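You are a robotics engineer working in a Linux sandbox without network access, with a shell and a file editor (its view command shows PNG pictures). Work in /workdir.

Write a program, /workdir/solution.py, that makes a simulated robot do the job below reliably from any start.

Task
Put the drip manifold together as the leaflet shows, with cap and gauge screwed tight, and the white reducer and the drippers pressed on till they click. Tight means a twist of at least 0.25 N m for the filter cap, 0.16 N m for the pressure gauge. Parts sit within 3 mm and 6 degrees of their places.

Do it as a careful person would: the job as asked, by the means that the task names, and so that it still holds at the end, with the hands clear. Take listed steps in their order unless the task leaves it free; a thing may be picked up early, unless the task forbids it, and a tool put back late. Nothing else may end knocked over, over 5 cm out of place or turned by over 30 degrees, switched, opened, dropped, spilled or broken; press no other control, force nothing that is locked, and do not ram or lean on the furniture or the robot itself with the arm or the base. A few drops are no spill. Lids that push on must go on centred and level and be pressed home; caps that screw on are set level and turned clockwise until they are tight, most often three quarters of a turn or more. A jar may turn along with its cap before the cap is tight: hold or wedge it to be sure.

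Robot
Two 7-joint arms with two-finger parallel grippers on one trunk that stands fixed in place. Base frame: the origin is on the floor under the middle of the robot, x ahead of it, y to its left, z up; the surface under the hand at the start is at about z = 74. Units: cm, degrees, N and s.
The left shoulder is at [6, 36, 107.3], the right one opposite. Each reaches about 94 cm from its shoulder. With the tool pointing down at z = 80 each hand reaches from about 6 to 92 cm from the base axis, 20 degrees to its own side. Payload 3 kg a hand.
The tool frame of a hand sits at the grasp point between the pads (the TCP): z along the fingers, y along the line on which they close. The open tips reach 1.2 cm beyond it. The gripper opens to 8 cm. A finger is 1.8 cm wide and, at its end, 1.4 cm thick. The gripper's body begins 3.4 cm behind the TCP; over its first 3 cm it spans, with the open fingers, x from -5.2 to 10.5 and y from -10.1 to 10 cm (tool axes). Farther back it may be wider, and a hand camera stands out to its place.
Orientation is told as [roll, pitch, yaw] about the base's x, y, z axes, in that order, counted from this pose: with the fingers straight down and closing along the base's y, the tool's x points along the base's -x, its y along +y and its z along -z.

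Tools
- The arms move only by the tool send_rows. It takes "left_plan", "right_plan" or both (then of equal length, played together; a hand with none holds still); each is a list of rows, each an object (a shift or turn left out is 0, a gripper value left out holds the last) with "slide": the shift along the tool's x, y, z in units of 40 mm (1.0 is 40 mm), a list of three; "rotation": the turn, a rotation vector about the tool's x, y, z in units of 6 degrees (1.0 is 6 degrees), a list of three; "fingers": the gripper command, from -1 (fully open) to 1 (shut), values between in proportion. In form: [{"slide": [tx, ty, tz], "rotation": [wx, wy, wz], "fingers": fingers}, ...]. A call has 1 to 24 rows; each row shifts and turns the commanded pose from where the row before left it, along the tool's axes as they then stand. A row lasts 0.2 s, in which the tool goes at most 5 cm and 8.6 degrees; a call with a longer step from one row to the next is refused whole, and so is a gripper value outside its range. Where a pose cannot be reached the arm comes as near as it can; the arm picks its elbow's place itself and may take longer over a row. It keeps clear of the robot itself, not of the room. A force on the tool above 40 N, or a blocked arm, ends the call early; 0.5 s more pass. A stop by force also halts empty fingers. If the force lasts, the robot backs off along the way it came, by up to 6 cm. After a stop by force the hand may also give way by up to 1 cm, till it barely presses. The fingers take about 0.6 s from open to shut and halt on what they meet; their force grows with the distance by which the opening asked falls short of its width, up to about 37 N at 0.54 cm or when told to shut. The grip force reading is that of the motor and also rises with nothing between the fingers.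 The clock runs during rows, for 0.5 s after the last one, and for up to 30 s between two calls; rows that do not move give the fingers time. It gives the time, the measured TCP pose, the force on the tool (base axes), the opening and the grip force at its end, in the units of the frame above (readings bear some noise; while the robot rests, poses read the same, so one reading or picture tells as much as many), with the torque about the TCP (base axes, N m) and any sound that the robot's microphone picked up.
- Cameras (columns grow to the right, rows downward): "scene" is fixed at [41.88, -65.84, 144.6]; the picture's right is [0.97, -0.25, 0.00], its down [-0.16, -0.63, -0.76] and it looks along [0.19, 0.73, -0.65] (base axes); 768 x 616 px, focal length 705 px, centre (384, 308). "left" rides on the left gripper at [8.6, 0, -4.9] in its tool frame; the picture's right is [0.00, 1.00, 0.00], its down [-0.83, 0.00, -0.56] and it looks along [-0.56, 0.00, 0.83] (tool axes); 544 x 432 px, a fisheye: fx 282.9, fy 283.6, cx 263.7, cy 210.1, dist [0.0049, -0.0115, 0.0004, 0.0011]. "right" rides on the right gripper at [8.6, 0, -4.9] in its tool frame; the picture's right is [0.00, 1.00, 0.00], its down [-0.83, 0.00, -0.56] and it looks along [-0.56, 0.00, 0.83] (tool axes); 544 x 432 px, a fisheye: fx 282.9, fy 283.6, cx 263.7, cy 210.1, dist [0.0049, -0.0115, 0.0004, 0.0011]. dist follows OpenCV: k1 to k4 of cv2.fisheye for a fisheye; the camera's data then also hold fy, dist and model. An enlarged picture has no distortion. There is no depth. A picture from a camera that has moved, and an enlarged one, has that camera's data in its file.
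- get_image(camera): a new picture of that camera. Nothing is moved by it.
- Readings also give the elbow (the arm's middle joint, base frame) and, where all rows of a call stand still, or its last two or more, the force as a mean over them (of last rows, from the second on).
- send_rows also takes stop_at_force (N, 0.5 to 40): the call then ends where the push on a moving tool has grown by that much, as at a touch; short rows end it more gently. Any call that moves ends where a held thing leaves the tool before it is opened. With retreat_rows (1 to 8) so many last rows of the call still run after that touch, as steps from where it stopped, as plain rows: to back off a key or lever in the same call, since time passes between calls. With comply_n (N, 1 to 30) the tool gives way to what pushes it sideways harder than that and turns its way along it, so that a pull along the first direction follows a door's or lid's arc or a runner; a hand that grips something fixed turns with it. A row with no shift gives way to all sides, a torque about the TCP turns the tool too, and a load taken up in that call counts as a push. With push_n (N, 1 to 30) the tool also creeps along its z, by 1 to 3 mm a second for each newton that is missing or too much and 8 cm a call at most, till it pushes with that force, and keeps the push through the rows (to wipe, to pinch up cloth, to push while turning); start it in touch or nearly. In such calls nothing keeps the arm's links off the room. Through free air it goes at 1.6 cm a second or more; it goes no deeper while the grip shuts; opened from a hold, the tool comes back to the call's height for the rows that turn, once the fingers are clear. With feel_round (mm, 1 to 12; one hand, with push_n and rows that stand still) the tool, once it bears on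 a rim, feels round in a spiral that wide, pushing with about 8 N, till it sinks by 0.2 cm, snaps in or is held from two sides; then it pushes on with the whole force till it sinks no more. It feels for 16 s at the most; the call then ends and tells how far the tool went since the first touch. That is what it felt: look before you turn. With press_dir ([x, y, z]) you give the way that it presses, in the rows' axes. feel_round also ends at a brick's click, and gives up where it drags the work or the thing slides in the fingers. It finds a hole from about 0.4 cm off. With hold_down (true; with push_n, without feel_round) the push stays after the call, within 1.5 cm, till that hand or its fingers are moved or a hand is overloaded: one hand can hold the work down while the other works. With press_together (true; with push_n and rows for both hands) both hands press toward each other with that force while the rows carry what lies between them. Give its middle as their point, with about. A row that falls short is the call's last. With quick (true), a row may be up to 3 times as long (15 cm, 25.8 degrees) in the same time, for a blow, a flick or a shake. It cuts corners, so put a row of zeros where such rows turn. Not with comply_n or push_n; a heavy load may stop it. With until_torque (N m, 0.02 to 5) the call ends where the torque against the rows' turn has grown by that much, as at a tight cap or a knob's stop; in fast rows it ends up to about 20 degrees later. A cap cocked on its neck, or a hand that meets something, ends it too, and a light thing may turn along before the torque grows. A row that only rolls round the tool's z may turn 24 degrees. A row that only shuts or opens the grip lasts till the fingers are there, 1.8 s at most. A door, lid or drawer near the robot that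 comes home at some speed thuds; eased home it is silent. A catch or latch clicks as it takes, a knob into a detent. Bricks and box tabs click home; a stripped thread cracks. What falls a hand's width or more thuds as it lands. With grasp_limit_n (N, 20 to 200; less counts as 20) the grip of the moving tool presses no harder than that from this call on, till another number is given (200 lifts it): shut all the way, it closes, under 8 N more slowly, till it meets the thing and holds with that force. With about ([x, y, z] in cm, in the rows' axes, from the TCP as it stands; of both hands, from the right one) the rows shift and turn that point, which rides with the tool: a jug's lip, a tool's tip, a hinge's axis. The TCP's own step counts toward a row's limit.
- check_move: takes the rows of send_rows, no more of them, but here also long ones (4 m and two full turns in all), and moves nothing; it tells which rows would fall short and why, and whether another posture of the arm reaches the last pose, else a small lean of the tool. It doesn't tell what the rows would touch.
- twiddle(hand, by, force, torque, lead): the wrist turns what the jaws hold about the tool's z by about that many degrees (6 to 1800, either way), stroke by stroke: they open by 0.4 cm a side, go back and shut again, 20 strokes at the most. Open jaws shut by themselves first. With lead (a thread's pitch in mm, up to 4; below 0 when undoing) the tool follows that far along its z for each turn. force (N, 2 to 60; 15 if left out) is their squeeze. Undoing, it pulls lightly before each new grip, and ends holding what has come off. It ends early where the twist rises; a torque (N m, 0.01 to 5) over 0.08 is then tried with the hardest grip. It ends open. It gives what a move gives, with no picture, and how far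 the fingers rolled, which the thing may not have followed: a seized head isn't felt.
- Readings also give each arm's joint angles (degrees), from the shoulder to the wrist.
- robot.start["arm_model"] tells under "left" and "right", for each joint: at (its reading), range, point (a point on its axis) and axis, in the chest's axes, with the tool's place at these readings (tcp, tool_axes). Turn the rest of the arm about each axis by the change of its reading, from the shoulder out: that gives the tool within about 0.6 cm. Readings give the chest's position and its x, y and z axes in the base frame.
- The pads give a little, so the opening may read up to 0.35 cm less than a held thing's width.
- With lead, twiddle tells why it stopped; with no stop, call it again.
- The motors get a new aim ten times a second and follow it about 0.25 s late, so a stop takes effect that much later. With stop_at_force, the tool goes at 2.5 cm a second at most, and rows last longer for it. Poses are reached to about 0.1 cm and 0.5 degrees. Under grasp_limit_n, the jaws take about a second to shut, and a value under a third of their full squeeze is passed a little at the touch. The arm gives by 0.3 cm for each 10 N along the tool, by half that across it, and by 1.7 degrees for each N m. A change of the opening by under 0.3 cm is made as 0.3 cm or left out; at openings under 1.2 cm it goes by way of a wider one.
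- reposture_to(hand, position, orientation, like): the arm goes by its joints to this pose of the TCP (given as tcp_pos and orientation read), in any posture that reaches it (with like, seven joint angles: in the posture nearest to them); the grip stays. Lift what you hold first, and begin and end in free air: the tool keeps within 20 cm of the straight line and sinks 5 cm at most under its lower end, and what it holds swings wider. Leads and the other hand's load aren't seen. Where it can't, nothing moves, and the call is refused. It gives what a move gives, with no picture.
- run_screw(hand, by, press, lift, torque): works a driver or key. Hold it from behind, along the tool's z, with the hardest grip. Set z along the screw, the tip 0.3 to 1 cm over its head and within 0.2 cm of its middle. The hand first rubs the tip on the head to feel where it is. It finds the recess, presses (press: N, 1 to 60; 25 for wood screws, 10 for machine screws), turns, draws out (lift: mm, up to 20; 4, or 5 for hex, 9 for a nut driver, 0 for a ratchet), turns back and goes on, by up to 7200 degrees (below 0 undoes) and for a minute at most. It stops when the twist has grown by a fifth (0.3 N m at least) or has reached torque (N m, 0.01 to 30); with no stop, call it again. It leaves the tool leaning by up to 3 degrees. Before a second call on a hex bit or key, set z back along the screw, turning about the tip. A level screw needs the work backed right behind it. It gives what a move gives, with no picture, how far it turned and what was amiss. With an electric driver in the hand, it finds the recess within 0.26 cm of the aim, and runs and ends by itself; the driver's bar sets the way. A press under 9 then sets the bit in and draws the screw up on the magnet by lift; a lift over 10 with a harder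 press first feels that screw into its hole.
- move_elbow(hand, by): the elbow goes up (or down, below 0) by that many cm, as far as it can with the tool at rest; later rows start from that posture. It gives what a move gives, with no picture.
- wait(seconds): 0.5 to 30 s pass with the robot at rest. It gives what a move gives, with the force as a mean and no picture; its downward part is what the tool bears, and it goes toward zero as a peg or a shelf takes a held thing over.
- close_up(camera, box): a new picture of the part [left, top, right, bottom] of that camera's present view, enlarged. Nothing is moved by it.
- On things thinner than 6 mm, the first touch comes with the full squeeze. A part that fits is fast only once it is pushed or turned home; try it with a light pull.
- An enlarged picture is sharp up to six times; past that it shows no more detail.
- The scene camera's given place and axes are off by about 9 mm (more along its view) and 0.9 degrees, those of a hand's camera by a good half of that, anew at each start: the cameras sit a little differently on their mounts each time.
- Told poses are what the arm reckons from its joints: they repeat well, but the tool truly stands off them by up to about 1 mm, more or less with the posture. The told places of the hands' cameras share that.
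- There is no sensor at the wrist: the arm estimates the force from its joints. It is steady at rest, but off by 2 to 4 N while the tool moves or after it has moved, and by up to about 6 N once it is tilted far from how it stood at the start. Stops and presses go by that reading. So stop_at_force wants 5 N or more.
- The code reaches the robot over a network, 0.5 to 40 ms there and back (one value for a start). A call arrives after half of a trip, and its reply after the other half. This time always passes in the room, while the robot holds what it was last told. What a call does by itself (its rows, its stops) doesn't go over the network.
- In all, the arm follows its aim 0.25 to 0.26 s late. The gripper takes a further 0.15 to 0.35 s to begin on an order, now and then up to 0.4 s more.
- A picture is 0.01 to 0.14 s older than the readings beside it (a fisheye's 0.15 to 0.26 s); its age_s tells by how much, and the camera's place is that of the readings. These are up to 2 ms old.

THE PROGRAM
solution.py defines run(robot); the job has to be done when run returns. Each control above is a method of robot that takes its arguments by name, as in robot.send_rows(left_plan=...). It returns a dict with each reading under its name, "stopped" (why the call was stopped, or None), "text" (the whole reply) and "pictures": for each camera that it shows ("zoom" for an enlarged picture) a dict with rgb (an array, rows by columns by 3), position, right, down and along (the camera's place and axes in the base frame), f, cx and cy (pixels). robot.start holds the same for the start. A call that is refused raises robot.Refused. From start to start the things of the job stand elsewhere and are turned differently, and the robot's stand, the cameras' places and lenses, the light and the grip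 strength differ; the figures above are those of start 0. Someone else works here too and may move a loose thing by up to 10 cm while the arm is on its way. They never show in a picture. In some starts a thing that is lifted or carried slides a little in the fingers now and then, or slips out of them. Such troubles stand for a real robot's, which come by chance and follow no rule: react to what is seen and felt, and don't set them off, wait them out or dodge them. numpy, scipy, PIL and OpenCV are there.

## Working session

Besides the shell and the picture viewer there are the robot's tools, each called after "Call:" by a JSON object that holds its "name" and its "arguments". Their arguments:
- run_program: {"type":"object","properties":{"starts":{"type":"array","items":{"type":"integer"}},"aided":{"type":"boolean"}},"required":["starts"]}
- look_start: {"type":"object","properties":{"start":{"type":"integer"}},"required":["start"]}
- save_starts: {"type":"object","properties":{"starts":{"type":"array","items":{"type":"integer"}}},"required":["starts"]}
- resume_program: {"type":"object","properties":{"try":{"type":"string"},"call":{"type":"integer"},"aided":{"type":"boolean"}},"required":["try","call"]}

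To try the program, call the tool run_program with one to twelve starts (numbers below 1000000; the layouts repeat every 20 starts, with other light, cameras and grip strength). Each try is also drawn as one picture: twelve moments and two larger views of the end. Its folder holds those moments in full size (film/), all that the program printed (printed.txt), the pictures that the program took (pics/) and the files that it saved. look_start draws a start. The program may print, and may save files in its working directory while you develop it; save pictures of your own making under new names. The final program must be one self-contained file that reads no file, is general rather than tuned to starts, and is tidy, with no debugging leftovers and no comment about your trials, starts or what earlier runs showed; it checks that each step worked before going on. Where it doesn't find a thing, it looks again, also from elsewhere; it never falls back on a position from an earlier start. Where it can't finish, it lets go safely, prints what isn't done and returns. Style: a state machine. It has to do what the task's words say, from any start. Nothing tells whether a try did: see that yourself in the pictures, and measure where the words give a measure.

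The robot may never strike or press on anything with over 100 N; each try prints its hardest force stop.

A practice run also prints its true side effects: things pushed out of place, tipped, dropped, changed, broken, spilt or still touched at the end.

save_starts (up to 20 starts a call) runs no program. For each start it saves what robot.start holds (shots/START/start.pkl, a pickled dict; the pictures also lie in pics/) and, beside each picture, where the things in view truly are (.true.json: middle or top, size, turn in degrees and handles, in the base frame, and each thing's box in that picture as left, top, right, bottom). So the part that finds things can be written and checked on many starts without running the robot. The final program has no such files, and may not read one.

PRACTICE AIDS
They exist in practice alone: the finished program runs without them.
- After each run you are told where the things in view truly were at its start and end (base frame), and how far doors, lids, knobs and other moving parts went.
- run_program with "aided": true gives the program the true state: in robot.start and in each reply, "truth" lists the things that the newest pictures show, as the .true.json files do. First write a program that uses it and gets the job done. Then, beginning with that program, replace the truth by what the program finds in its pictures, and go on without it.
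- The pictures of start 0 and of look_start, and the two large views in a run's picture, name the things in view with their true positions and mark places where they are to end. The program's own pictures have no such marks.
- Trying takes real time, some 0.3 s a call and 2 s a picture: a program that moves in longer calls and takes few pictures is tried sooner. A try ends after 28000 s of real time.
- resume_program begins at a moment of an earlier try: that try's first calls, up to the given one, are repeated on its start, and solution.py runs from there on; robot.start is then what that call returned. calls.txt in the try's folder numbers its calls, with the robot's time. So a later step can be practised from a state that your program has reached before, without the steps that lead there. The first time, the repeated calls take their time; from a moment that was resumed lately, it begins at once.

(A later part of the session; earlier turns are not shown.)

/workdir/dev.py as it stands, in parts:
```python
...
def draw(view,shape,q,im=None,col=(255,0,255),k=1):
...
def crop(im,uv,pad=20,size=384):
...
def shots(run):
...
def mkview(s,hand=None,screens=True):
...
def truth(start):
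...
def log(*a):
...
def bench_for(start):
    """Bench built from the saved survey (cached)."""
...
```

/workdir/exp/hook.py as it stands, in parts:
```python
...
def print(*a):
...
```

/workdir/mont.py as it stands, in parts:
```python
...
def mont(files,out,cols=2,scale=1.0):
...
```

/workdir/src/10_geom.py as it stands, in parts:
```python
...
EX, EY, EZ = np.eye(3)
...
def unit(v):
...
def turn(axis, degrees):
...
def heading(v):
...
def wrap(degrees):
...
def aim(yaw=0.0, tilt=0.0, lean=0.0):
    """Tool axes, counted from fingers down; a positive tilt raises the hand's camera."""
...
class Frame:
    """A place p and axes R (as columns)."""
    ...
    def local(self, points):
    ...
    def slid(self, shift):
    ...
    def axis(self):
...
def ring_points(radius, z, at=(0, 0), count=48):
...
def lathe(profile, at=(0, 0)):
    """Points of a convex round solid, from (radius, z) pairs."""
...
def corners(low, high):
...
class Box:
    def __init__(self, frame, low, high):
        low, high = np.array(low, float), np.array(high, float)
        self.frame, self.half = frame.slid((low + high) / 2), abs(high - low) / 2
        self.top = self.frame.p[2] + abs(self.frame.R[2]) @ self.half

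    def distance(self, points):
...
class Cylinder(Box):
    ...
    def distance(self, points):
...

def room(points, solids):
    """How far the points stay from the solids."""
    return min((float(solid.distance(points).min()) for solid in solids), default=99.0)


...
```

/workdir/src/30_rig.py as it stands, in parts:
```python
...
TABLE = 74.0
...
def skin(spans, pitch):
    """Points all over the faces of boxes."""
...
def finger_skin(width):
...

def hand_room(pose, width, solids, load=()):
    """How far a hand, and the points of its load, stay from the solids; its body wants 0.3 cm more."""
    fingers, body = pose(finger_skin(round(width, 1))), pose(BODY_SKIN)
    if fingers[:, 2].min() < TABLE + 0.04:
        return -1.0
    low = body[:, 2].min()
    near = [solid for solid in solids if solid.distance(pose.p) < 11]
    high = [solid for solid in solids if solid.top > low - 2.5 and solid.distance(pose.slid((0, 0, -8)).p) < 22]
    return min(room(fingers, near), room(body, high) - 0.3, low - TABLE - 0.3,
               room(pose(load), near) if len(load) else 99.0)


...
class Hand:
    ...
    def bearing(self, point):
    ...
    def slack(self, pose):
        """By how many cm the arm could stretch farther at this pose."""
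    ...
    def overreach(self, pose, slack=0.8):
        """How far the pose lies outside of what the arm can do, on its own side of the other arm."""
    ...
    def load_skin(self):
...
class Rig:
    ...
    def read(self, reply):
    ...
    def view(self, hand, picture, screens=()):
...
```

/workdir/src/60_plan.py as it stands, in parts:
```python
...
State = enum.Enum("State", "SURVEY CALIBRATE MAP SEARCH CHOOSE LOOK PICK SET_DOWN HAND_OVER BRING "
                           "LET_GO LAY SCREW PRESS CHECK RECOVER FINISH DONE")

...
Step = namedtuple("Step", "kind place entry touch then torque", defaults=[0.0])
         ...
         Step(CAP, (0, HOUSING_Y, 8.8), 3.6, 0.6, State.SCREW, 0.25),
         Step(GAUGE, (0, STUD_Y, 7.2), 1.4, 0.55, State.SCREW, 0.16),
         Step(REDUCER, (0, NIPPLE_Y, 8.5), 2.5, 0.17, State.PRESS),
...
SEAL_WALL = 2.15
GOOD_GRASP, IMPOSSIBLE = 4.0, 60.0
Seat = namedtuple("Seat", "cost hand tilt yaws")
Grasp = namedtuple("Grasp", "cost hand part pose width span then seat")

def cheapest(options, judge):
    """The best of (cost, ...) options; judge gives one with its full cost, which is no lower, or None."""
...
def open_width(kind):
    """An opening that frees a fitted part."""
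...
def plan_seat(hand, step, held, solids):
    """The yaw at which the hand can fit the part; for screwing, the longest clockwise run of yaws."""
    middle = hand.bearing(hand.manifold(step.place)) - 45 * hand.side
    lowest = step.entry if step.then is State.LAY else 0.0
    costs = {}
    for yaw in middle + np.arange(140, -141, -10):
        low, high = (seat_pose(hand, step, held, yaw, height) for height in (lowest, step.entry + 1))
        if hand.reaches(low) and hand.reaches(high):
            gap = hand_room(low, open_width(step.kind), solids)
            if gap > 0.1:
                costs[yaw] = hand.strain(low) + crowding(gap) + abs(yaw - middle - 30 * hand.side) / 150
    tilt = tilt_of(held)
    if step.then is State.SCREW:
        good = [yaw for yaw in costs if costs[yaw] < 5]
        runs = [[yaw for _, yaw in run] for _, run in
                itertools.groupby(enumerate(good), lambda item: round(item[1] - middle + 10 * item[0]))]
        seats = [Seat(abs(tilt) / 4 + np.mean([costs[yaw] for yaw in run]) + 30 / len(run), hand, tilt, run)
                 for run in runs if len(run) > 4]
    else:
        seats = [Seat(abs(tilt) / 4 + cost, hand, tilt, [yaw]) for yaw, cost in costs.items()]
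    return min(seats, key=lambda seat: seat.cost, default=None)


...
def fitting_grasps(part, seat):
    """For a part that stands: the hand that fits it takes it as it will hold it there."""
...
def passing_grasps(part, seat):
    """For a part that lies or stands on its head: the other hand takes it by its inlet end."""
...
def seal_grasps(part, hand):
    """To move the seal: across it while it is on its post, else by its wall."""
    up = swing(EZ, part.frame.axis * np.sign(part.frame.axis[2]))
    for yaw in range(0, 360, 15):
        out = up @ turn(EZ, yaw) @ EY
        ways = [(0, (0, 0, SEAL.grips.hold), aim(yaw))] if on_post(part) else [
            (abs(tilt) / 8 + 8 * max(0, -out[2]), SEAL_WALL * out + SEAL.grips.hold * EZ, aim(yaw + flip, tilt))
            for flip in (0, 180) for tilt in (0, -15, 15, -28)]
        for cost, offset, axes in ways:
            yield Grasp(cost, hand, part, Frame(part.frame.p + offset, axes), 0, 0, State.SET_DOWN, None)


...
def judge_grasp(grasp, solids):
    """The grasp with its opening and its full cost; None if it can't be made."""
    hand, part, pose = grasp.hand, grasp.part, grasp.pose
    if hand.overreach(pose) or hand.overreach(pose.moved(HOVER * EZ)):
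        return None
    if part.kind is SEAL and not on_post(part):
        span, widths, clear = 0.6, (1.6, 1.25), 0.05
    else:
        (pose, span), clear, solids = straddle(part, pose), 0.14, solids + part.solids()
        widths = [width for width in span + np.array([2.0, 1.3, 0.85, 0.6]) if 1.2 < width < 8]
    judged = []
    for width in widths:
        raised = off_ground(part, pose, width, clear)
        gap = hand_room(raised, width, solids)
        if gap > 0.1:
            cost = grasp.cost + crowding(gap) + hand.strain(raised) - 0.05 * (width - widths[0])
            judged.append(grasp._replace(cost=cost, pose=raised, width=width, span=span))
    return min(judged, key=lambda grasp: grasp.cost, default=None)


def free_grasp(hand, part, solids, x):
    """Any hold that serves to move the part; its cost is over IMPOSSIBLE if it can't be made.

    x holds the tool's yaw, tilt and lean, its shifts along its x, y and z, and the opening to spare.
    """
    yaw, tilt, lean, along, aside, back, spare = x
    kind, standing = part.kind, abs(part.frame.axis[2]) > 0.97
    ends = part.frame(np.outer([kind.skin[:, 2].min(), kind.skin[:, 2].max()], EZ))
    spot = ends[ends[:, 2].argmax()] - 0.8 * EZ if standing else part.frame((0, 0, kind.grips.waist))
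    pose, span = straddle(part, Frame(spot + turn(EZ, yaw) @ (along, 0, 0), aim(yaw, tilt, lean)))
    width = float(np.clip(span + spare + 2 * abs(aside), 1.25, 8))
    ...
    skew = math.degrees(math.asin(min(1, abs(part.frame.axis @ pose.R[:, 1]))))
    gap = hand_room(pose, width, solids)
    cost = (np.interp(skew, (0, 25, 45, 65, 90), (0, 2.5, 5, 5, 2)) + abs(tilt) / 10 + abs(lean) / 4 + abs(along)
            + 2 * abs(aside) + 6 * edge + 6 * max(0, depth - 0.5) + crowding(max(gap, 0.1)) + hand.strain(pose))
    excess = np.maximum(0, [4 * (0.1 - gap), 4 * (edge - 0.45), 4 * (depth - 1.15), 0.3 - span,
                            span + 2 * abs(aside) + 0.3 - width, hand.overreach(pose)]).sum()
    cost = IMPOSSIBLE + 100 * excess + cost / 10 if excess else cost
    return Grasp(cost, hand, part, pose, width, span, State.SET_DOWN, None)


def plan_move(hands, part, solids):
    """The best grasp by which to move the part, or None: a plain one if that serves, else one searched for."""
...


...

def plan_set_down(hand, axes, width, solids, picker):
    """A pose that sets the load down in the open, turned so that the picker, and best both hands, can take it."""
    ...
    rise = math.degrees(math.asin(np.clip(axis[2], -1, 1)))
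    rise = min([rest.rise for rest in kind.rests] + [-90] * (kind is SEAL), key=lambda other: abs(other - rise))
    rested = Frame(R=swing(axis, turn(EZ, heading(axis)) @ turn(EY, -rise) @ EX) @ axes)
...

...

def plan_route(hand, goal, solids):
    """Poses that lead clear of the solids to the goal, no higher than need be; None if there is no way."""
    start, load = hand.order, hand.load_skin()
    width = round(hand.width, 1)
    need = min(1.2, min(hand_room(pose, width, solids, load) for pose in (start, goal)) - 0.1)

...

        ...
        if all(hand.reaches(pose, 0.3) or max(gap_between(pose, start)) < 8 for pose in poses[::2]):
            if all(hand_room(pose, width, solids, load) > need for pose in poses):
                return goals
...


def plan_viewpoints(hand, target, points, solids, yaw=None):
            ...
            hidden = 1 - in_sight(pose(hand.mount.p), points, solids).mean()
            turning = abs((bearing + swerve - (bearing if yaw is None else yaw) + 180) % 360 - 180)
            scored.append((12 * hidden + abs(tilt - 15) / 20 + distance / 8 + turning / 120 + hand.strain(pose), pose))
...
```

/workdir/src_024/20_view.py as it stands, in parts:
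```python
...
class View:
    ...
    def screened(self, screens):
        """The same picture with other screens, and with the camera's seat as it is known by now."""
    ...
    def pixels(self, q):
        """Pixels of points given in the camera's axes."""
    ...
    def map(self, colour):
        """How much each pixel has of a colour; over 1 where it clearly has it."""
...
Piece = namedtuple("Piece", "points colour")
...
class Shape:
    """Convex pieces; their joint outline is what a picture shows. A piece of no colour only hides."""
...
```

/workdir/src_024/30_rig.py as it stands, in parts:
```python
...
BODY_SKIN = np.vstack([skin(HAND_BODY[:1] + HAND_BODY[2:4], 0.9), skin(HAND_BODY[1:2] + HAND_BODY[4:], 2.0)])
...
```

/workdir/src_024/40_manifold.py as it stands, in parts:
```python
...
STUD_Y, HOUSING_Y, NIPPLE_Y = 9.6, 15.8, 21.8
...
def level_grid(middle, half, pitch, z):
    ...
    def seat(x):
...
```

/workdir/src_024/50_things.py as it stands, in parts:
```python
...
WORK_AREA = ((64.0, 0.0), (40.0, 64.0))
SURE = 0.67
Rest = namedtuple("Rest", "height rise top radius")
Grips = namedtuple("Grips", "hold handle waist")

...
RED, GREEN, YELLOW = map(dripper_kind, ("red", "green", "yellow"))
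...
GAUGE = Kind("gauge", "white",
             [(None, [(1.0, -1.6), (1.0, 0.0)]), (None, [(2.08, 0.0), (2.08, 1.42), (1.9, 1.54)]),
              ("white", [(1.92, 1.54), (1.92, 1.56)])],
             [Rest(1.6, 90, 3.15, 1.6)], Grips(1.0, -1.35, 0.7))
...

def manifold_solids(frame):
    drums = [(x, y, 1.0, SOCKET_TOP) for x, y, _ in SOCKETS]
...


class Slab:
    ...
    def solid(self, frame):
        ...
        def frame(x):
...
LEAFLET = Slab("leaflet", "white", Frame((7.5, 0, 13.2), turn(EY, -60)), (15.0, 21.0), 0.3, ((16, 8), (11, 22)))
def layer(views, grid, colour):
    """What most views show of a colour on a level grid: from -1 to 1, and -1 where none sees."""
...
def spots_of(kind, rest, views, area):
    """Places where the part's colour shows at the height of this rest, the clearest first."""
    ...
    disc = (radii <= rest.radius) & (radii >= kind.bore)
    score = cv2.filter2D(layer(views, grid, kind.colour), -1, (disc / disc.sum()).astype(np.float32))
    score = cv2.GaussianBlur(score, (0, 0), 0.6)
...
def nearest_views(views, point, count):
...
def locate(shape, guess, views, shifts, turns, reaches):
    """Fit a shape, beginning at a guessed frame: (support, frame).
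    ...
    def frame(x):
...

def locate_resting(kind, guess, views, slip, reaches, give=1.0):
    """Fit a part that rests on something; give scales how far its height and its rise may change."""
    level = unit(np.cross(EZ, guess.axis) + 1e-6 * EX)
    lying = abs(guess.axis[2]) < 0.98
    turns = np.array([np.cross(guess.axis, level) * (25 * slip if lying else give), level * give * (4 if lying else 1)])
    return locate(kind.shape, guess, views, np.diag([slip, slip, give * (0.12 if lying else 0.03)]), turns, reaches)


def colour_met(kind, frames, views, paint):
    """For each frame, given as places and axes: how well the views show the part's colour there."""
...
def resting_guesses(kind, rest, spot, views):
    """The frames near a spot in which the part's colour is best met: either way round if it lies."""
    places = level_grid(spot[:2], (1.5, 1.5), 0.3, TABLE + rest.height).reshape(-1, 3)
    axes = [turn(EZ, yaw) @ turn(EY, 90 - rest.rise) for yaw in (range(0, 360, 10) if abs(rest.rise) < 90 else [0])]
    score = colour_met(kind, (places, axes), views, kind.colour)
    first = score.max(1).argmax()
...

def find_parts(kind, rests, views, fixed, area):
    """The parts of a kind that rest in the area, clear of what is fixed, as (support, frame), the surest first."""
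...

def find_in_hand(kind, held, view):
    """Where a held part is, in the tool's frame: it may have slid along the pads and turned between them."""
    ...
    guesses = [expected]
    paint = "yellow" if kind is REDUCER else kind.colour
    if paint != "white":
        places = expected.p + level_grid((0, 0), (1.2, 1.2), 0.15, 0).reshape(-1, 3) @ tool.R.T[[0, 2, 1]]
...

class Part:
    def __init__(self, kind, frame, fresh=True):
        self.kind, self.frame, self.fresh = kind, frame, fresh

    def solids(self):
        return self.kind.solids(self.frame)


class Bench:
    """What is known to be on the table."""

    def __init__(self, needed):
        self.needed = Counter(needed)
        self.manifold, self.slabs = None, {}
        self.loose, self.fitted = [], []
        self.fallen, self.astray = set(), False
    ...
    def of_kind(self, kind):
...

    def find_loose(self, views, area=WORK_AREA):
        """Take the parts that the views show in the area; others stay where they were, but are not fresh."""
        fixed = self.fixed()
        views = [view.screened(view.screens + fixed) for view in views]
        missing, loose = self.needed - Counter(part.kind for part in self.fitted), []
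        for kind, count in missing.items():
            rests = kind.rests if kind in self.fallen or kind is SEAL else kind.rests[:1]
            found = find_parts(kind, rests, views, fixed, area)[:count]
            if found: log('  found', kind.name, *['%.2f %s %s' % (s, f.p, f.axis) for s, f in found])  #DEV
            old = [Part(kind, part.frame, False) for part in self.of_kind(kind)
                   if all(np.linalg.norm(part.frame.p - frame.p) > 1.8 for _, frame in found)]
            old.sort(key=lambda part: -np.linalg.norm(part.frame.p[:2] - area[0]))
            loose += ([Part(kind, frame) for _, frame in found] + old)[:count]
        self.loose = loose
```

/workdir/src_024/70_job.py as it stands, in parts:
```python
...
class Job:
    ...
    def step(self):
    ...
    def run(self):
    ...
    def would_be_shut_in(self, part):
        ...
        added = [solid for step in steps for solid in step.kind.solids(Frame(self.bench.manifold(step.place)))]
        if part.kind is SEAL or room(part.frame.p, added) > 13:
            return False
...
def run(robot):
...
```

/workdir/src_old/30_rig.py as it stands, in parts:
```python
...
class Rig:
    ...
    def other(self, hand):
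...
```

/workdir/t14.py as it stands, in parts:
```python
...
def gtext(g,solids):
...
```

```bash
cd /workdir && cat > t17.py <<'E'
from dev import *
import cProfile,pstats
b,H=bench_for(5); h=H[1]
part=[p for p in b.of_kind(GREEN) if p.frame.p[0]>80][0]
solids=[x for x in b.solids(part) if x.distance(part.frame.p)<20]+part.solids()
print(len(solids),len(BODY_SKIN),len(finger_skin(3.0)),len(GREEN.skin))
rng=np.random.default_rng(0)
def go():
    for i in range(500): free_grasp(h,part,solids,(rng.uniform(-20,70),rng.uniform(-30,30),rng.uniform(-20,20),0,rng.uniform(-3,3),0.3,1))
cProfile.run('go()','/tmp/p'); pstats.Stats('/tmp/p').sort_stats('cumtime').print_stats(14)
E
OMP_NUM_THREADS=1 python3 t17.py | cut -c1-150 | head -30
```

```text
27 1292 696 360
Fri Dec 25 11:37:57 2026    /tmp/p

         692269 function calls (692261 primitive calls) in 1.516 seconds

   Ordered by: cumulative time
   List reduced from 140 to 14 due to restriction <14>

   ncalls  tottime  percall  cumtime  percall filename:lineno(function)
        1    0.000    0.000    1.516    1.516 {built-in method builtins.exec}
        1    0.000    0.000    1.516    1.516 <string>:1(<module>)
        1    0.004    0.004    1.516    1.516 /workdir/t17.py:8(go)
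      500    0.017    0.000    1.512    0.003 /workdir/src/60_plan.py:170(free_grasp)
      500    0.017    0.000    1.330    0.003 /workdir/src/30_rig.py:44(hand_room)
     1000    0.001    0.000    1.010    0.001 /workdir/src/10_geom.py:147(room)
     2500    0.004    0.000    1.010    0.000 {built-in method builtins.min}
    22845    0.016    0.000    1.006    0.000 /workdir/src/10_geom.py:149(<genexpr>)
    36818    0.536    0.000    0.717    0.000 /workdir/src/10_geom.py:141(distance)
    11317    0.086    0.000    0.479    0.000 /workdir/src/10_geom.py:123(distance)
    53399    0.315    0.000    0.315    0.000 {method 'reduce' of 'numpy.ufunc' objects}
    49135    0.207    0.000    0.213    0.000 /workdir/src/10_geom.py:76(local)
    12317    0.004    0.000    0.204    0.000 {method 'max' of 'numpy.ndarray' objects}
```

```bash
cd /workdir && python3 - <<'E'
def sub(f,a,b,n=1):
    s=open(f).read(); assert s.count(a)>=1,(f,a); assert n!=1 or s.count(a)==1,(f,a,s.count(a)); open(f,'w').write(s.replace(a,b))
g='src/10_geom.py'
sub(g,'''        self.top = self.frame.p[2] + abs(self.frame.R[2]) @ self.half
''','''        extent = abs(self.frame.R) @ self.half
        self.low, self.high = (self.frame.p - extent).tolist(), (self.frame.p + extent).tolist()
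''')
sub(g,'''def room(points, solids):
    """How far the points stay from the solids."""
    return min((float(solid.distance(points).min()) for solid in solids), default=99.0)
''','''def room(points, solids, ample=3.0):
    """How far the points stay from the solids, if that is less than ample."""
    points = np.atleast_2d(points)
    low, high = points.min(0).tolist(), points.max(0).tolist()
    bounds = [max(max(a - d, c - b) for a, b, c, d in zip(low, high, solid.low, solid.high)) for solid in solids]
    for i in np.argsort(bounds):
        if bounds[i] > max(ample, 0):
            break
        near = points[points[:, 2] < solids[i].high[2] + max(ample, 0)]
        ample = min(ample, float(solids[i].distance(near).min(initial=ample)))
    return ample
''')
r='src/30_rig.py'
sub(r,'''def hand_room(pose, width, solids, load=()):
    """How far a hand, and the points of its load, stay from the solids; its body wants 0.3 cm more."""
    fingers, body = pose(finger_skin(round(width, 1))), pose(BODY_SKIN)
    if fingers[:, 2].min() < TABLE + 0.04:
        return -1.0
    low = body[:, 2].min()
    near = [solid for solid in solids if solid.distance(pose.p) < 11]
    high = [solid for solid in solids if solid.top > low - 2.5 and solid.distance(pose.slid((0, 0, -8)).p) < 22]
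    return min(room(fingers, near), room(body, high) - 0.3, low - TABLE - 0.3,
               room(pose(load), near) if len(load) else 99.0)
''','''def hand_room(pose, width, solids, load=(), ample=3.0):
    """How far a hand, and the points of its load, stay from the solids; its body wants 0.3 cm more."""
    fingers, body = pose(finger_skin(round(width, 1))), pose(BODY_SKIN)
    if fingers[:, 2].min() < TABLE + 0.04:
        return -1.0
    gap = room(fingers, solids, min(ample, body[:, 2].min() - TABLE - 0.3))
    gap = room(pose(load), solids, gap) if len(load) else gap
    return room(body, solids, gap + 0.3) - 0.3
''')
p='src/60_plan.py'
sub(p,"    gap = hand_room(pose, width, solids)\n    cost = (np","    gap = hand_room(pose, width, solids, ample=0.8)\n    cost = (np")
sub(p,"gap = hand_room(raised, width, solids)","gap = hand_room(raised, width, solids, ample=0.8)")
sub(p,"gap = hand_room(low, open_width(step.kind), solids)","gap = hand_room(low, open_width(step.kind), solids, ample=0.8)")
sub(p,"hand_room(pose, width, solids, load) > need for pose in poses","hand_room(pose, width, solids, load, 1.3) > need for pose in poses")
sub('src/70_job.py',"room(part.frame.p, added) > 13","room(part.frame.p, added, 14) > 13")
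E
sed -i 's/s.top/s.high[2]/g' t14.py; OMP_NUM_THREADS=1 python3 t17.py | cut -c1-150 | head -24; grep -n "\.top\b" src/*.py
```

```text
27 1292 696 360
Fri Dec 25 11:38:31 2026    /tmp/p

         571577 function calls (490569 primitive calls) in 0.676 seconds

   Ordered by: cumulative time
   List reduced from 145 to 14 due to restriction <14>

   ncalls  tottime  percall  cumtime  percall filename:lineno(function)
        1    0.000    0.000    0.676    0.676 {built-in method builtins.exec}
        1    0.000    0.000    0.676    0.676 <string>:1(<module>)
        1    0.004    0.004    0.676    0.676 /workdir/t17.py:8(go)
      500    0.016    0.000    0.672    0.001 /workdir/src/60_plan.py:170(free_grasp)
      500    0.002    0.000    0.489    0.001 /workdir/src/30_rig.py:44(hand_room)
     1000    0.095    0.000    0.474    0.000 /workdir/src/10_geom.py:148(room)
    25961    0.169    0.000    0.169    0.000 {method 'reduce' of 'numpy.ufunc' objects}
     2995    0.028    0.000    0.158    0.000 /workdir/src/10_geom.py:124(distance)
     4995    0.002    0.000    0.097    0.000 {method 'max' of 'numpy.ndarray' objects}
     6056    0.067    0.000    0.094    0.000 /workdir/src/10_geom.py:142(distance)
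      500    0.002    0.000    0.069    0.000 /workdir/src/60_plan.py:142(off_ground)
       48    0.000    0.000    0.054    0.001 /workdir/src/30_rig.py:35(finger_skin)
       48    0.005    0.000    0.054    0.001 /workdir/src/30_rig.py:22(skin)

src/50_things.py:137:    grid = level_grid(*area, pitch, TABLE + rest.top)
```

```bash
cd /workdir && grep -n "pic" runs/024_start6/log.txt | sed -n '17,48p' | tr -s ' ' | tr '\n' ' '; python3 show.py 024_start6 v/m.png 5 300 19 20 26 27 31 32 46 47 48 49
```

```text
28: [pic 16 right zoom<calibrate<run] 29: [pic 17 right look<calibrate<run] 45: [pic 18 left look<look<run] 48: [pic 19 left zoom<sharpen<look] 54: [pic 20 left zoom<sharpen<pick] 62: [pic 21 left zoom<see_load<bring] 73: [pic 22 left zoom<check<run] 79: [pic 23 left look<look<run] 84: [pic 24 left zoom<sharpen<look] 90: [pic 25 left zoom<sharpen<pick] 107: [pic 26 left look<look<run] 111: [pic 27 left zoom<sharpen<look] 117: [pic 28 left zoom<sharpen<pick] 125: [pic 29 left zoom<see_load<bring] 136: [pic 30 left zoom<check<run] 142: [pic 31 left look<look<run] 146: [pic 32 left zoom<sharpen<look] 152: [pic 33 left zoom<sharpen<pick] 160: [pic 34 left zoom<see_load<bring] 191: [pic 35 left zoom<check<run] 197: [pic 36 left look<look<run] 201: [pic 37 left look<look<run] 205: [pic 38 left look<look<run] 212: [pic 39 left look<survey<run] 213: [pic 40 right look<survey<run] 214: [pic 41 left look<survey<run] 215: [pic 42 right look<survey<run] 216: [pic 43 left look<survey<run] 217: [pic 44 right look<survey<run] 228: [pic 45 left look<look<run] 230: [pic 46 left look<look<run] 232: [pic 47 left look<look<run] 124
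```

View /workdir/v/m.png

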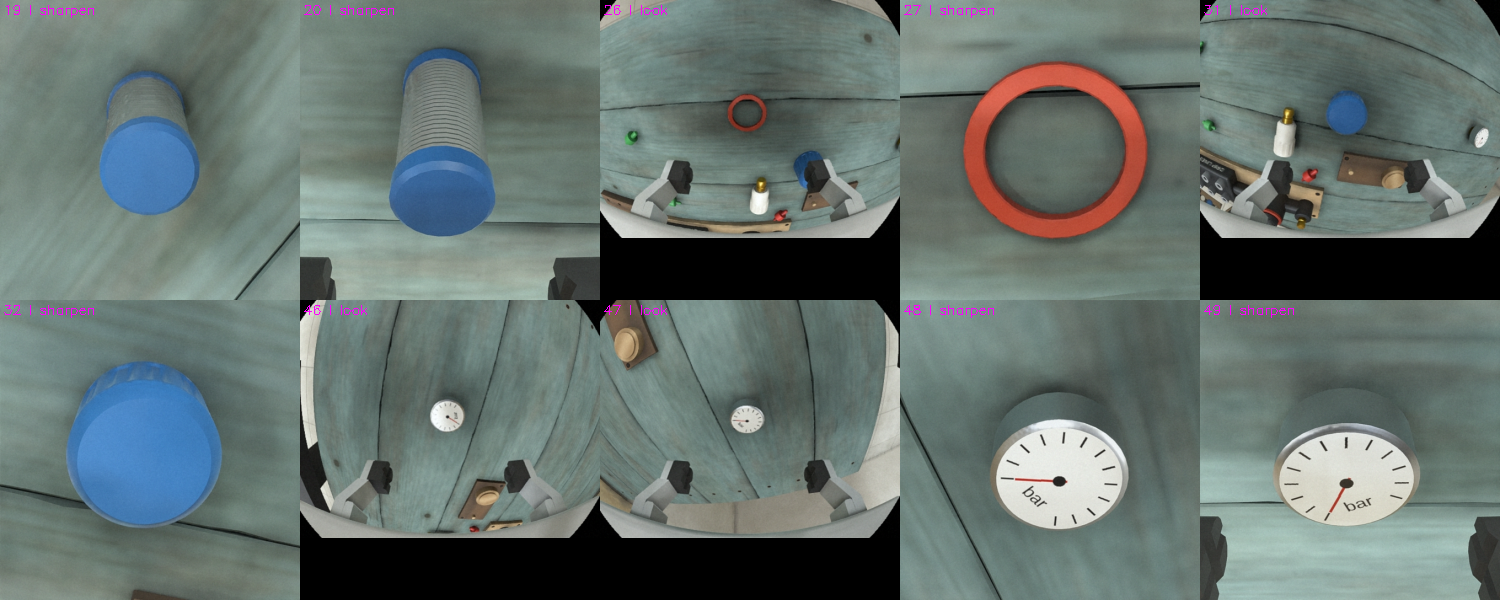

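```bash
cd /workdir && sed -n 226,240p runs/024_start6/log.txt | cut -c1-150; cat > t18.py <<'E'
from dev import *
S=shots('024_start6'); ims=[]
T=[t for t in truth(6) if 'gauge' in t['name']][0]; print(T)
for i in (45,46,47):
    v=mkview(S[i]); g=Frame((*T['centre'][:2],75.6))
    sp=spots_of(GAUGE,GAUGE.rests[0],[v],(g.p[:2],(14,14))); print(i,[s[:2] for s in sp[:4]])
    s,f=locate_resting(GAUGE,g,[v],0.6,(0.6,0.4,0.3,0.2,0.15)); print(s,f.p)
    q=v.camera.local(f(GAUGE.shape.points)); ims.append(crop(draw(v,GAUGE.shape,q,k=4),v.pixels(q)*4))
    m=np.clip(v.map('white')*120+60,0,255).astype(np.uint8); ims.append(crop(cv2.cvtColor(m,cv2.COLOR_GRAY2RGB),v.pixels(q),pad=5))
mont(ims,'v/m.png',6,0.7)
E
python3 t18.py
```

```text
 315.1 == LOOK gauge
 324.0 move L [52.17 46.73 87.53] y13 t15 F[-1.1 -1.2  0. ] M[ 0.05 -0.14  0.12] w8.00 J[ 10  14 -22 131   7  51  -5]  
   [pic 45 left look<look<run]
 328.6 move L [51.8  46.19 87.64] y-77 t15 F[0.4 0.8 1.8] M[-0.11 -0.01  0.01] w8.00 J[  8   8 -18 142 -23  33 -67]  
   [pic 46 left look<look<run]
 335.3 move L [51.   44.08 87.31] y73 t-0 F[-0.2 -1.2  0.5] M[ 0.06 -0.08  0.05] w8.00 J[ 19   7 -28 146   6  29  58]  
   [pic 47 left look<look<run]
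 335.3   found gauge 1.00 [51.8  46.73 75.6 ] [-0. -0.  1.]
   [pic 48 left zoom<sharpen<look]
 335.3 sharpen 0.00 [0. 0. 0.] turn 0.0 [51.8  46.73 75.6 ] [-0. -0.  1.]
 335.3 planned gauge BRING left c3.4 [51.8  46.73 76.6 ] y-0 t-0 l0 w6.16 span4.16 seat left t0 c3.4 n11
 335.3 == PICK gauge
 337.3 grip 6.2 L [51.   44.08 87.31] y73 t-0 F[-0.3 -1.3  0.5] M[ 0.07 -0.1   0.05] w6.20 J[ 19   7 -28 146   6  29  58]
 341.0 move L [51.74 46.73 80.03] y0 t0 F[ 0.9 -0.6  0.1] M[-0.07  0.23  0.1 ] w6.20 J[  0  20 -11 142  11  19 -21]  
   [pic 49 left zoom<sharpen<pick]
{'name': 'pressure gauge', 'centre': [51.8, 46.6, 75.6], 'size': [4.2, 4.2, 3.2], 'yaw': 114.0, 'tilt': 0, 'foot_top_z': [74.0, 77.2], 'box': [565, 121, 577, 145]}
45 [array([51.8, 46.6]), array([65.9, 43.3])]
0.0 [51.8 46.6 75.6]
46 [array([51.5, 46.6])]
0.0 [51.8 46.6 75.6]
47 [array([51.8, 46.6])]
1.0 [51.8   46.732 75.6  ]
```

View /workdir/v/m.png

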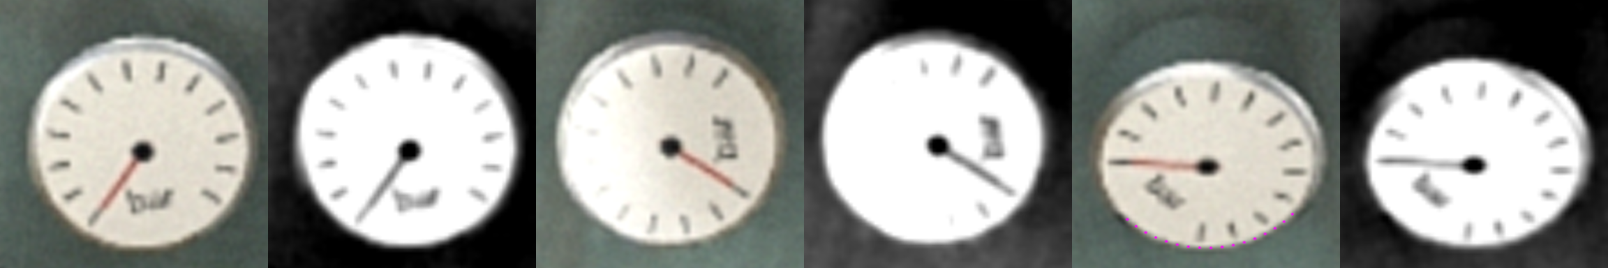

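```bash
cd /workdir && python3 - <<'E'
def sub(f,a,b,n=1):
    s=open(f).read(); assert s.count(a)>=1,(f,a); assert n!=1 or s.count(a)==1,(f,a,s.count(a)); open(f,'w').write(s.replace(a,b))
t='src/50_things.py'
s=open(t).read()
a=s.index('Rest = namedtuple'); b=s.index('def manifold_solids')
s=s[:a]+'''Rest = namedtuple("Rest", "height rise colour top radius off", defaults=[1.5])
Grips = namedtuple("Grips", "hold handle waist")


class Kind:
    """A round part: its sections as (colour, profile), where it is gripped, and the ways in which it can rest.

    The grips are places on the axis: hold, to fit it; handle, to pass it on; waist, to move it while it lies.
    A rest tells the height of the middle and how far the axis rises (degrees), and of the patch by which the
    part is spotted the colour, the height, the radius, and how far off the middle it may be. The part may have
    come to one of its tumbles by a fall, or to one of its props, against some edge.
    """

    def __init__(self, name, sections, grips, rests, tumbles=(), props=(), bore=0.0):
        self.name, self.grips, self.bore = name, grips, bore
        self.rests, self.tumbles, self.props = list(rests), list(tumbles), list(props)
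        pieces = [Piece(lathe(profile), colour) for colour, profile in sections]
        self.shape = Shape([piece for piece in pieces if piece.colour != "any"])
        self.shaded = Shape([Piece(points, "any" if colour in (None, "white") else colour) for points, colour in pieces])
        self.drums = [(max(r for r, _ in profile), profile[0][1], profile[-1][1]) for _, profile in sections]
        self.cores = {}
        for (colour, _), (radius, low, high) in zip(sections, self.drums):
            for z in (0.8 * low + 0.2 * high, 0.2 * low + 0.8 * high):
                self.cores.setdefault(colour, []).extend(ring_points(0.55 * radius + 0.45 * bore, z, count=6))
        self.skin = np.vstack([ring_points(radius, z, count=24) for radius, low, high in self.drums
                               for z in np.linspace(low, high, math.ceil((high - low) / 0.45) + 1)])
        self.ends = self.drums[0][1], self.drums[-1][2]

    def solids(self, frame):
        return [Cylinder(frame, *drum) for drum in self.drums]

    def box(self, frame, margin):
        return frame(corners(self.skin.min(0) - margin, self.skin.max(0) + margin))


def dripper_kind(colour):
    profiles = [[(0.31, -1.93), (0.39, -1.78), (0.39, -0.65)], [(1.0, -0.65), (1.0, 0.66), (0.87, 0.78)],
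                [(0.25, 0.78), (0.25, 1.44)], [(0.33, 1.44), (0.215, 1.95)]]
    return Kind(colour + " dripper", [(colour, profile) for profile in profiles], Grips(0.68, -1.72, 0.05),
                [Rest(1.0, 0, colour, 1.1, 0.9)], props=[Rest(1.1, rise, colour, 1.2, 0.9) for rise in (22, -22)])


RED, GREEN, YELLOW = map(dripper_kind, ("red", "green", "yellow"))
FILTER = Kind("filter", [("blue", [(1.35, -3.01), (1.35, -2.28)]), (None, [(1.3, -2.28), (1.3, 2.25)]),
                         ("blue", [(1.35, 2.25), (1.35, 3.01)])], Grips(2.7, -1.0, 0.0),
              [Rest(3.01, 90, "blue", 5.8, 1.1)], [Rest(1.35, 0, "blue", 1.7, 0.6, 3.0)],
              [Rest(1.9, 13, "blue", 2.0, 0.6, 3.0)])
SEAL = Kind("seal", [("red", [(2.475, -0.22), (2.475, 0.22)])], Grips(0.8, None, None),
            [Rest(2.22, 90, "red", 2.3, 2.45), Rest(0.22, 90, "red", 0.3, 2.45)],
            props=[Rest(0.75, 76, "red", 0.8, 2.4), Rest(1.3, 63, "red", 1.3, 2.3)], bore=1.92)
CAP = Kind("cap", [("blue", [(2.5, -1.94), (2.5, 1.44), (2.12, 1.94)])], Grips(0.7, -1.75, 0.0),
           [Rest(1.94, 90, "blue", 3.0, 2.0)], [Rest(1.94, -90, "blue", 3.0, 2.0), Rest(2.5, 0, "blue", 3.0, 1.7)])
GAUGE = Kind("gauge", [("any", [(1.0, -1.6), (1.0, 0.0)]), ("any", [(2.08, 0.0), (2.08, 1.42)]),
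                       ("white", [(2.0, 1.46), (1.92, 1.56)])], Grips(1.0, -1.35, 0.7),
             [Rest(1.6, 90, "white", 3.15, 1.6)])
REDUCER = Kind("reducer", [("white", [(1.6, -3.5), (1.6, -1.15)]), ("white", [(1.4, -1.15), (1.4, 1.11), (1.0, 1.51)]),
                           ("yellow", [(0.76, 1.51), (0.76, 3.54)])], Grips(0.6, -2.4, -0.1),
               [Rest(1.45, -2.5, "white", 1.7, 1.3)], [Rest(3.5, 90, "white", 3.0, 1.2)],
               [Rest(1.8, rise, "white", 2.0, 1.3) for rise in (12, -15)])


'''+s[b:]
s=s.replace("layer(views, grid, kind.colour)","layer(views, grid, rest.colour)")
a=s.index('def locate_resting'); b=s.index('def colour_met')
s=s[:a]+'''def locate_resting(kind, guess, views, slip, reaches, give=1.0):
    """Fit a part that rests on something; give scales how far its height and its rise may change."""
    level = unit(np.cross(EZ, guess.axis) + 1e-6 * EX)
    sideways, rising, height = (25 * slip, 4 * give, 0.12 * give) if abs(guess.axis[2]) < 0.99 else (0.1, 0.1, 0.03)
    turns = np.array([sideways * np.cross(guess.axis, level), rising * level])
    return locate(kind.shape, guess, views, np.diag([slip, slip, height]), turns, reaches)


'''+s[b:]
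s=s.replace('''    places = level_grid(spot[:2], (1.5, 1.5), 0.3, TABLE + rest.height).reshape(-1, 3)''','''    places = level_grid(spot[:2], (rest.off,) * 2, 0.3, TABLE + rest.height).reshape(-1, 3)''')
s=s.replace("score = colour_met(kind, (places, axes), views, kind.colour)","score = colour_met(kind, (places, axes), views, rest.colour)")
a=s.index('def find_parts'); b=s.index('def find_in_hand')
s=s[:a]+'''def find_parts(kind, fallen, views, fixed, area):
    """What looks like a part of this kind, resting in the area; a fallen one may rest anyhow, and on anything."""
    rests = [(0.0, rest) for rest in kind.rests]
    if fallen:
        rests += [(0.0, rest) for rest in kind.tumbles + kind.props]
        rests += itertools.product(LEDGES, kind.rests[-1:] + kind.tumbles)
    parts = []
    for ledge, rest in rests:
        rest = rest._replace(height=rest.height + ledge, top=rest.top + ledge)
        spots = [spot for spot in spots_of(kind, rest, views, area) if room(spot, fixed) > 0.25
                 and (not ledge or room((*spot[:2], TABLE + ledge), fixed) < 0.1 + kind.bore)]
        for spot in spots[:4 if ledge else 10]:
            near = nearest_views(views, spot, 4)
            for guess in resting_guesses(kind, rest, spot, near) if near else ():
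                support, frame = locate_resting(kind, guess, near, 0.6, (0.6, 0.4, 0.3, 0.2, 0.15))
                if support > SURE and room(frame(kind.skin), fixed) > -0.5:
                    parts.append(Part(kind, frame, support - 0.04 * (rest not in kind.rests)))
    return parts


'''+s[b:]
s=s.replace('''    paint = "yellow" if kind is REDUCER else kind.colour
''','''    paint = "yellow" if kind is REDUCER else kind.rests[0].colour
''')
s=s.replace("SURE = 0.67\n","SURE = 0.67\nLEDGES = (0.85, 2.0, 4.3, 5.9)\n")
a=s.index('class Part:'); b=s.index('class Bench')
s=s[:a]+'''class Part:
    """A part at a frame; support tells how well the last pictures bore it out, and is 0 if they didn't show it."""

    def __init__(self, kind, frame, support=0.0):
        self.kind, self.frame, self.support = kind, frame, support

    def solids(self):
        return self.kind.solids(self.frame)

    def overlaps(self, other):
        gap = np.linalg.norm(self.frame.p - other.frame.p)
        return gap < 1.8 or gap < 5 and min(room(self.frame.p, other.solids()), room(other.frame.p, self.solids())) < 0.5


'''+s[b:]
a=s.index('    def find_loose')
s=s[:a]+'''    def find_loose(self, views, area=WORK_AREA):
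        """Take the parts that the views show in the area; others stay where they were, unless found elsewhere."""
        fixed = self.fixed()
        views = [view.screened(view.screens + fixed) for view in views]
        missing = self.needed - Counter(part.kind for part in self.fitted)
        claims = [(part.support, part) for kind in missing
                  for part in find_parts(kind, kind in self.fallen, views, fixed, area)]
        for part in self.loose:
            missed = (abs(part.frame.p[:2] - area[0]) < area[1]).all() and nearest_views(views, part.frame.p, 1)
            claims.append((0.0 if missed else 0.8, Part(part.kind, part.frame)))
        self.loose = []
        for _, part in sorted(claims, key=lambda claim: -claim[0]):
            if len(self.of_kind(part.kind)) < missing[part.kind] and not any(map(part.overlaps, self.loose)):
                self.loose.append(part)
                if part.support: log('  found', part.kind.name, '%.2f' % part.support, part.frame.p, part.frame.axis)  #DEV

'''
open(t,'w').write(s)

p='src/60_plan.py'
sub(p,'"LET_GO LAY SCREW PRESS CHECK RECOVER FINISH DONE")','"LET_GO LAY TAMP SCREW PRESS CHECK REGRIP RECOVER FINISH DONE")')
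sub(p,'Step(GAUGE, (0, STUD_Y, 7.2), 1.4, 0.55, State.SCREW, 0.16)','Step(GAUGE, (0, STUD_Y, 7.0), 1.6, 0.6, State.SCREW, 0.16)')
sub(p,'Grasp = namedtuple("Grasp", "cost hand part pose width span then seat")','Grasp = namedtuple("Grasp", "cost hand part pose width span then seat x", defaults=[None, None])')
sub(p,"GOOD_GRASP, IMPOSSIBLE = 4.0, 60.0","GOOD_GRASP, IMPOSSIBLE = 5.0, 60.0")
sub(p,"0, 0, State.SET_DOWN, None)","0, 0, State.SET_DOWN)")
sub(p,"return Grasp(cost, hand, part, pose, width, span, State.SET_DOWN, None)","return Grasp(cost, hand, part, pose, width, span, State.SET_DOWN, x=x)")
sub(p,"    ends = part.frame(np.outer([kind.skin[:, 2].min(), kind.skin[:, 2].max()], EZ))","    ends = part.frame(np.outer(kind.ends, EZ))")
s=open(p).read()
a=s.index('def plan_move(hands'); b=s.index('def plan_set_down(')
s=s[:a]+'''def plan_move(hands, part, solids, former=None):
    """The best grasp by which to move the part, or None: a plain one or the former one, else one searched for."""
    if part.kind is SEAL:
        return cheapest([grasp for hand in hands for grasp in seal_grasps(part, hand)],
                        lambda grasp: judge_grasp(grasp, solids))
    solids = [solid for solid in solids if solid.distance(part.frame.p) < 20] + part.solids()
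    slacks = {hand: hand.slack(Frame(part.frame.p, aim())) for hand in hands}
    hands = [hand for hand in hands if slacks[hand] > min(2, max(slacks.values()) - 3)]
    tried = [free_grasp(hand, part, solids, (yaw, 0, 0, 0, 0, 0, spare)) for hand in hands
             for yaw in heading(part.frame.axis) + np.arange(0, 360, 15) for spare in (1.4, 0.7)]
    enough = GOOD_GRASP
    if former and former.x is not None:
        tried.append(free_grasp(former.hand, part, solids, former.x))
        enough = max(enough, former.cost + 2)
    best = min(tried, key=lambda grasp: grasp.cost)
    for size in (6, 12, 16):
        for hand, quarter in itertools.product(hands, range(4)):
            if best.cost < enough:
                return best
            yaw = hand.bearing(part.frame.p) - 45 * hand.side - 180 + 90 * quarter
            bounds = [(yaw, yaw + 90), (-30, 55), (-22, 22), (-2.3, 2.3), (-3, 3), (0, 1), (0.5, 2)]
            x = differential_evolution(lambda x: free_grasp(hand, part, solids, x).cost, bounds, popsize=size,
                                       maxiter=20 + 2 * size, seed=size, polish=False, tol=0, recombination=0.9,
                                       strategy="best1bin" if size < 10 else "randtobest1bin").x
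            best = min(best, free_grasp(hand, part, solids, x), key=lambda grasp: grasp.cost)
        enough = max(enough, 14 if size < 10 else IMPOSSIBLE)
    return best if best.cost < IMPOSSIBLE else None


def plan_grasp(hands, parts, seats, bench, detour, former=None):
    """The best way to take one of the parts toward a seat: straight, passed on, or, at a cost, moved first."""
    solids = {part: bench.solids(part) for part in parts}
    options = [grasp for part in parts for seat in seats
               for grasp in (*fitting_grasps(part, seat), *passing_grasps(part, seat)) if grasp.hand in hands]
    direct = cheapest(options, lambda grasp: judge_grasp(grasp, solids[grasp.part]))
    detour += min((seat.cost for seat in seats), default=0)
    if direct and direct.cost < detour:
        return direct
    moved = min(filter(None, (plan_move(hands, part, solids[part], former) for part in parts)),
                key=lambda grasp: grasp.cost, default=None)
    return direct if not moved or direct and direct.cost < moved.cost + detour else moved


'''+s[b:]
s=s.replace("rise = min([rest.rise for rest in kind.rests] + [-90] * (kind is SEAL), key=lambda other: abs(other - rise))",
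 "rises = [rest.rise for rest in kind.rests + kind.tumbles] + [-90] * (kind in (SEAL, FILTER))\n    rise = min(rises, key=lambda other: abs(other - rise))")
s=s.replace('''def plan_route(hand, goal, solids):''','''def plan_route(hand, goal, width, solids):''').replace('''    start, load = hand.order, hand.load_skin()
    width = round(hand.width, 1)
''','''    start, load = hand.order, hand.load_skin()
''')
s=s.replace("turning = abs((bearing + swerve - (bearing if yaw is None else yaw) + 180) % 360 - 180)","turning = abs(wrap(bearing + swerve - (bearing if yaw is None else yaw)))")
open(p,'w').write(s)
E
sed -n '/^def plan_set_down/,/^def plan_meeting/p' src/60_plan.py | head -12
export OMP_NUM_THREADS=1; python3 t18.py; python3 t14.py 5 15 | grep -v "^$"
```

```text
def plan_set_down(hand, axes, width, solids, picker):
    """A pose that sets the load down in the open, turned so that the picker, and best both hands, can take it."""
    kind, held = hand.load.kind, hand.held
    axis = axes @ held.axis
    rise = math.degrees(math.asin(np.clip(axis[2], -1, 1)))
    rises = [rest.rise for rest in kind.rests + kind.tumbles] + [-90] * (kind in (SEAL, FILTER))
    rise = min(rises, key=lambda other: abs(other - rise))
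    rested = Frame(R=swing(axis, turn(EZ, heading(axis)) @ turn(EY, -rise) @ EX) @ axes)
    lying = abs(rise) < 80

    def judge(option):
        cost, spot, share, yaw = option
{'name': 'pressure gauge', 'centre': [51.8, 46.6, 75.6], 'size': [4.2, 4.2, 3.2], 'yaw': 114.0, 'tilt': 0, 'foot_top_z': [74.0, 77.2], 'box': [565, 121, 577, 145]}
45 [array([51.8, 46.6]), array([65.9, 43.3])]
0.9508196721311475 [51.688 46.686 75.606]
46 [array([51.5, 46.6])]
0.9672131147540983 [51.692 46.664 75.595]
47 [array([51.8, 46.6])]
0.9821428571428571 [51.717 46.65  75.606]
5 reduc [82. 19.] l c6.1 y-59 t-1 l0 w5.5 span3.7 skew36 q[-1.9  0.8  0.4] slack4.1 tw-2 room0.77 5s
5 green [ 86. -12.] r c23.9 y-15 t-8 l16 w6.1 span2.3 skew17 q[-0.4 -1.3  1.4] slack0.8 tw-67 room0.10 31s
5 yello [ 82. -20.] r c5.0 y-34 t-0 l-0 w3.2 span2.1 skew13 q[1.  0.  0.5] slack1.3 tw-90 room0.55 1s
15 red d [ 78. -42.] r c4.7 y89 t0 l0 w5.6 span3.9 skew73 q[-0.6  0.   0.3] slack7.8 tw49 room0.82 3s
15 green [ 94. -42.] r c17.6 y-141 t47 l-0 w7.9 span3.9 skew75 q[0.  1.4 0.9] slack0.8 tw-135 room0.41 18s
15 yello [ 69. -36.] r c5.3 y-4 t0 l0 w5.5 span3.9 skew67 q[-0.5  0.   0.5] slack17.2 tw-49 room0.80 3s
```

```bash
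cd /workdir && python3 - <<'E'
p='src/60_plan.py'; s=open(p).read()
a=s.index('    for size in (6, 12, 16):'); b=s.index('def plan_grasp(')
s=s[:a]+'''    for sector, fair in ((100, 13), (30, 22), (20, IMPOSSIBLE)):
        for hand, twist in itertools.product(hands, range(-150, 150, sector)):
            if best.cost < enough:
                return best
            yaw = hand.bearing(part.frame.p) - 45 * hand.side + twist
            bounds = [(yaw, yaw + sector), (-30, 55), (-22, 22), (-2.3, 2.3), (-3, 3), (0, 1), (0.5, 2)]
            x = differential_evolution(lambda x: free_grasp(hand, part, solids, x).cost, bounds, popsize=7,
                                       maxiter=36, seed=sector, polish=False, tol=0, recombination=0.9).x
            best = min(best, free_grasp(hand, part, solids, x), key=lambda grasp: grasp.cost)
        enough = max(enough, fair)
    return best if best.cost < IMPOSSIBLE else None


'''+s[b:]
open(p,'w').write(s)
E
cat > t19.py <<'E'
from t14 import *
s=int(sys.argv[1]); b,H=bench_for(s)
part=[p for p in b.of_kind(GREEN) if p.frame.p[0]>80][0]; f0=part.frame; rng=np.random.default_rng(1); L0=b.slabs[LEAFLET]
for i in range(4):
    part.frame=Frame(f0.p+rng.normal(size=3)*(.1,.1,0),turn(EZ,rng.normal()*2)@f0.R); b.slabs[LEAFLET]=L0.moved(rng.normal(size=3)*(.3,.3,0))
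    t=time.time(); g=plan_move(H,part,b.solids(part)); print(gtext(g,b.solids(part)),g and np.round(g.x,1),'%.0fs'%(time.time()-t),flush=True)
E
export OMP_NUM_THREADS=1; python3 t19.py 5 > v/o5.txt & python3 t19.py 15; wait; cat v/o5.txt
```

```text
r c30.1 y-160 t50 l-13 w7.6 span3.9 skew78 q[-0.5  1.2  1.5] slack1.3 tw-144 room0.25 [190.5  50.4  21.   -0.8  -1.2   0.9   1.3] 41s
r c31.2 y-159 t51 l-13 w8.0 span3.9 skew78 q[-0.4  1.9  1.5] slack1.7 tw-142 room0.21 [190.7  51.3  21.6  -0.6  -1.9   0.8   1.7] 42s
None None 42s
None None 44s
r c17.9 y12 t-20 l4 w8.0 span2.0 skew11 q[1.3 2.8 0.6] slack0.9 tw-44 room0.28 [ 11.6 -19.5  -3.9   1.3  -2.7   0.4   1. ] 23s
r c17.2 y11 t-18 l3 w8.0 span2.1 skew7 q[1.  2.8 0.7] slack0.8 tw-46 room0.23 [ 10.6 -17.7  -3.3   0.9  -2.7   0.3   0.9] 32s
r c15.5 y4 t-12 l5 w8.0 span2.0 skew0 q[0.1 2.7 1.2] slack0.8 tw-53 room0.32 [  3.1 -12.   -5.1   0.   -2.7   0.2   1.1] 24s
None None 54s
```

```bash
cd /workdir && python3 - <<'E'
p='src/60_plan.py'; s=open(p).read()
s=s.replace("((100, 13), (30, 22), (20, IMPOSSIBLE))","((120, 13), (30, 22), (20, IMPOSSIBLE))").replace("range(-150, 150, sector)","range(-195, 165, sector)")
s=s.replace("maxiter=36, seed=sector,","maxiter=36, seed=DICE,").replace("0.3 - width, hand.overreach(pose)]","0.3 - width, hand.overreach(pose, 0.5)]")
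s=s.replace("GOOD_GRASP, IMPOSSIBLE = 5.0, 60.0\n","GOOD_GRASP, IMPOSSIBLE = 5.0, 60.0\nDICE = np.random.default_rng(0)\n")
open(p,'w').write(s)
E
export OMP_NUM_THREADS=1; python3 t19.py 5 > v/o5.txt & python3 t19.py 15; wait; cat v/o5.txt
```

```text
r c16.9 y-141 t46 l0 w7.9 span3.9 skew73 q[0.1 1.2 0.9] slack0.5 tw-137 room0.44 [-140.9   45.6   -0.1    0.2   -1.2    0.7    1.7] 24s
r c17.5 y-138 t45 l1 w8.0 span3.9 skew73 q[0.1 1.6 0.8] slack0.5 tw-135 room0.48 [-136.9   45.    -1.7    0.1   -1.6    0.2    1.6] 24s
r c17.0 y-139 t46 l0 w7.8 span3.9 skew73 q[0.1 1.4 0.9] slack0.5 tw-135 room0.48 [-138.5   45.7   -0.1    0.1   -1.4    0.8    1. ] 23s
r c17.9 y-137 t45 l0 w8.0 span3.8 skew67 q[0.2 1.5 1. ] slack0.5 tw-134 room0.51 [-137.1   45.4   -0.3    0.2   -1.5    0.8    1.6] 26s
r c21.2 y2 t-7 l18 w2.6 span2.0 skew1 q[-1.1 -0.   1.4] slack0.5 tw-45 room0.11 [  0.9  -6.6 -17.7  -1.1   0.    0.7   0.6] 29s
r c19.9 y2 t-7 l17 w2.8 span2.0 skew2 q[-1.1  0.1  1.4] slack0.5 tw-46 room0.12 [  0.7  -6.6 -16.8  -1.1  -0.1   0.3   0.6] 29s
r c17.5 y12 t-18 l3 w8.0 span2.1 skew8 q[1.2 2.8 0.6] slack0.6 tw-45 room0.25 [ 11.2 -17.8  -3.5   1.2  -2.7   0.8   0.9] 31s
r c22.0 y-15 t-7 l15 w6.1 span2.3 skew12 q[-0.4 -1.1  1.3] slack0.5 tw-68 room0.12 [-15.5  -7.3 -14.7  -0.4   1.1   0.7   1.7] 75s
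```

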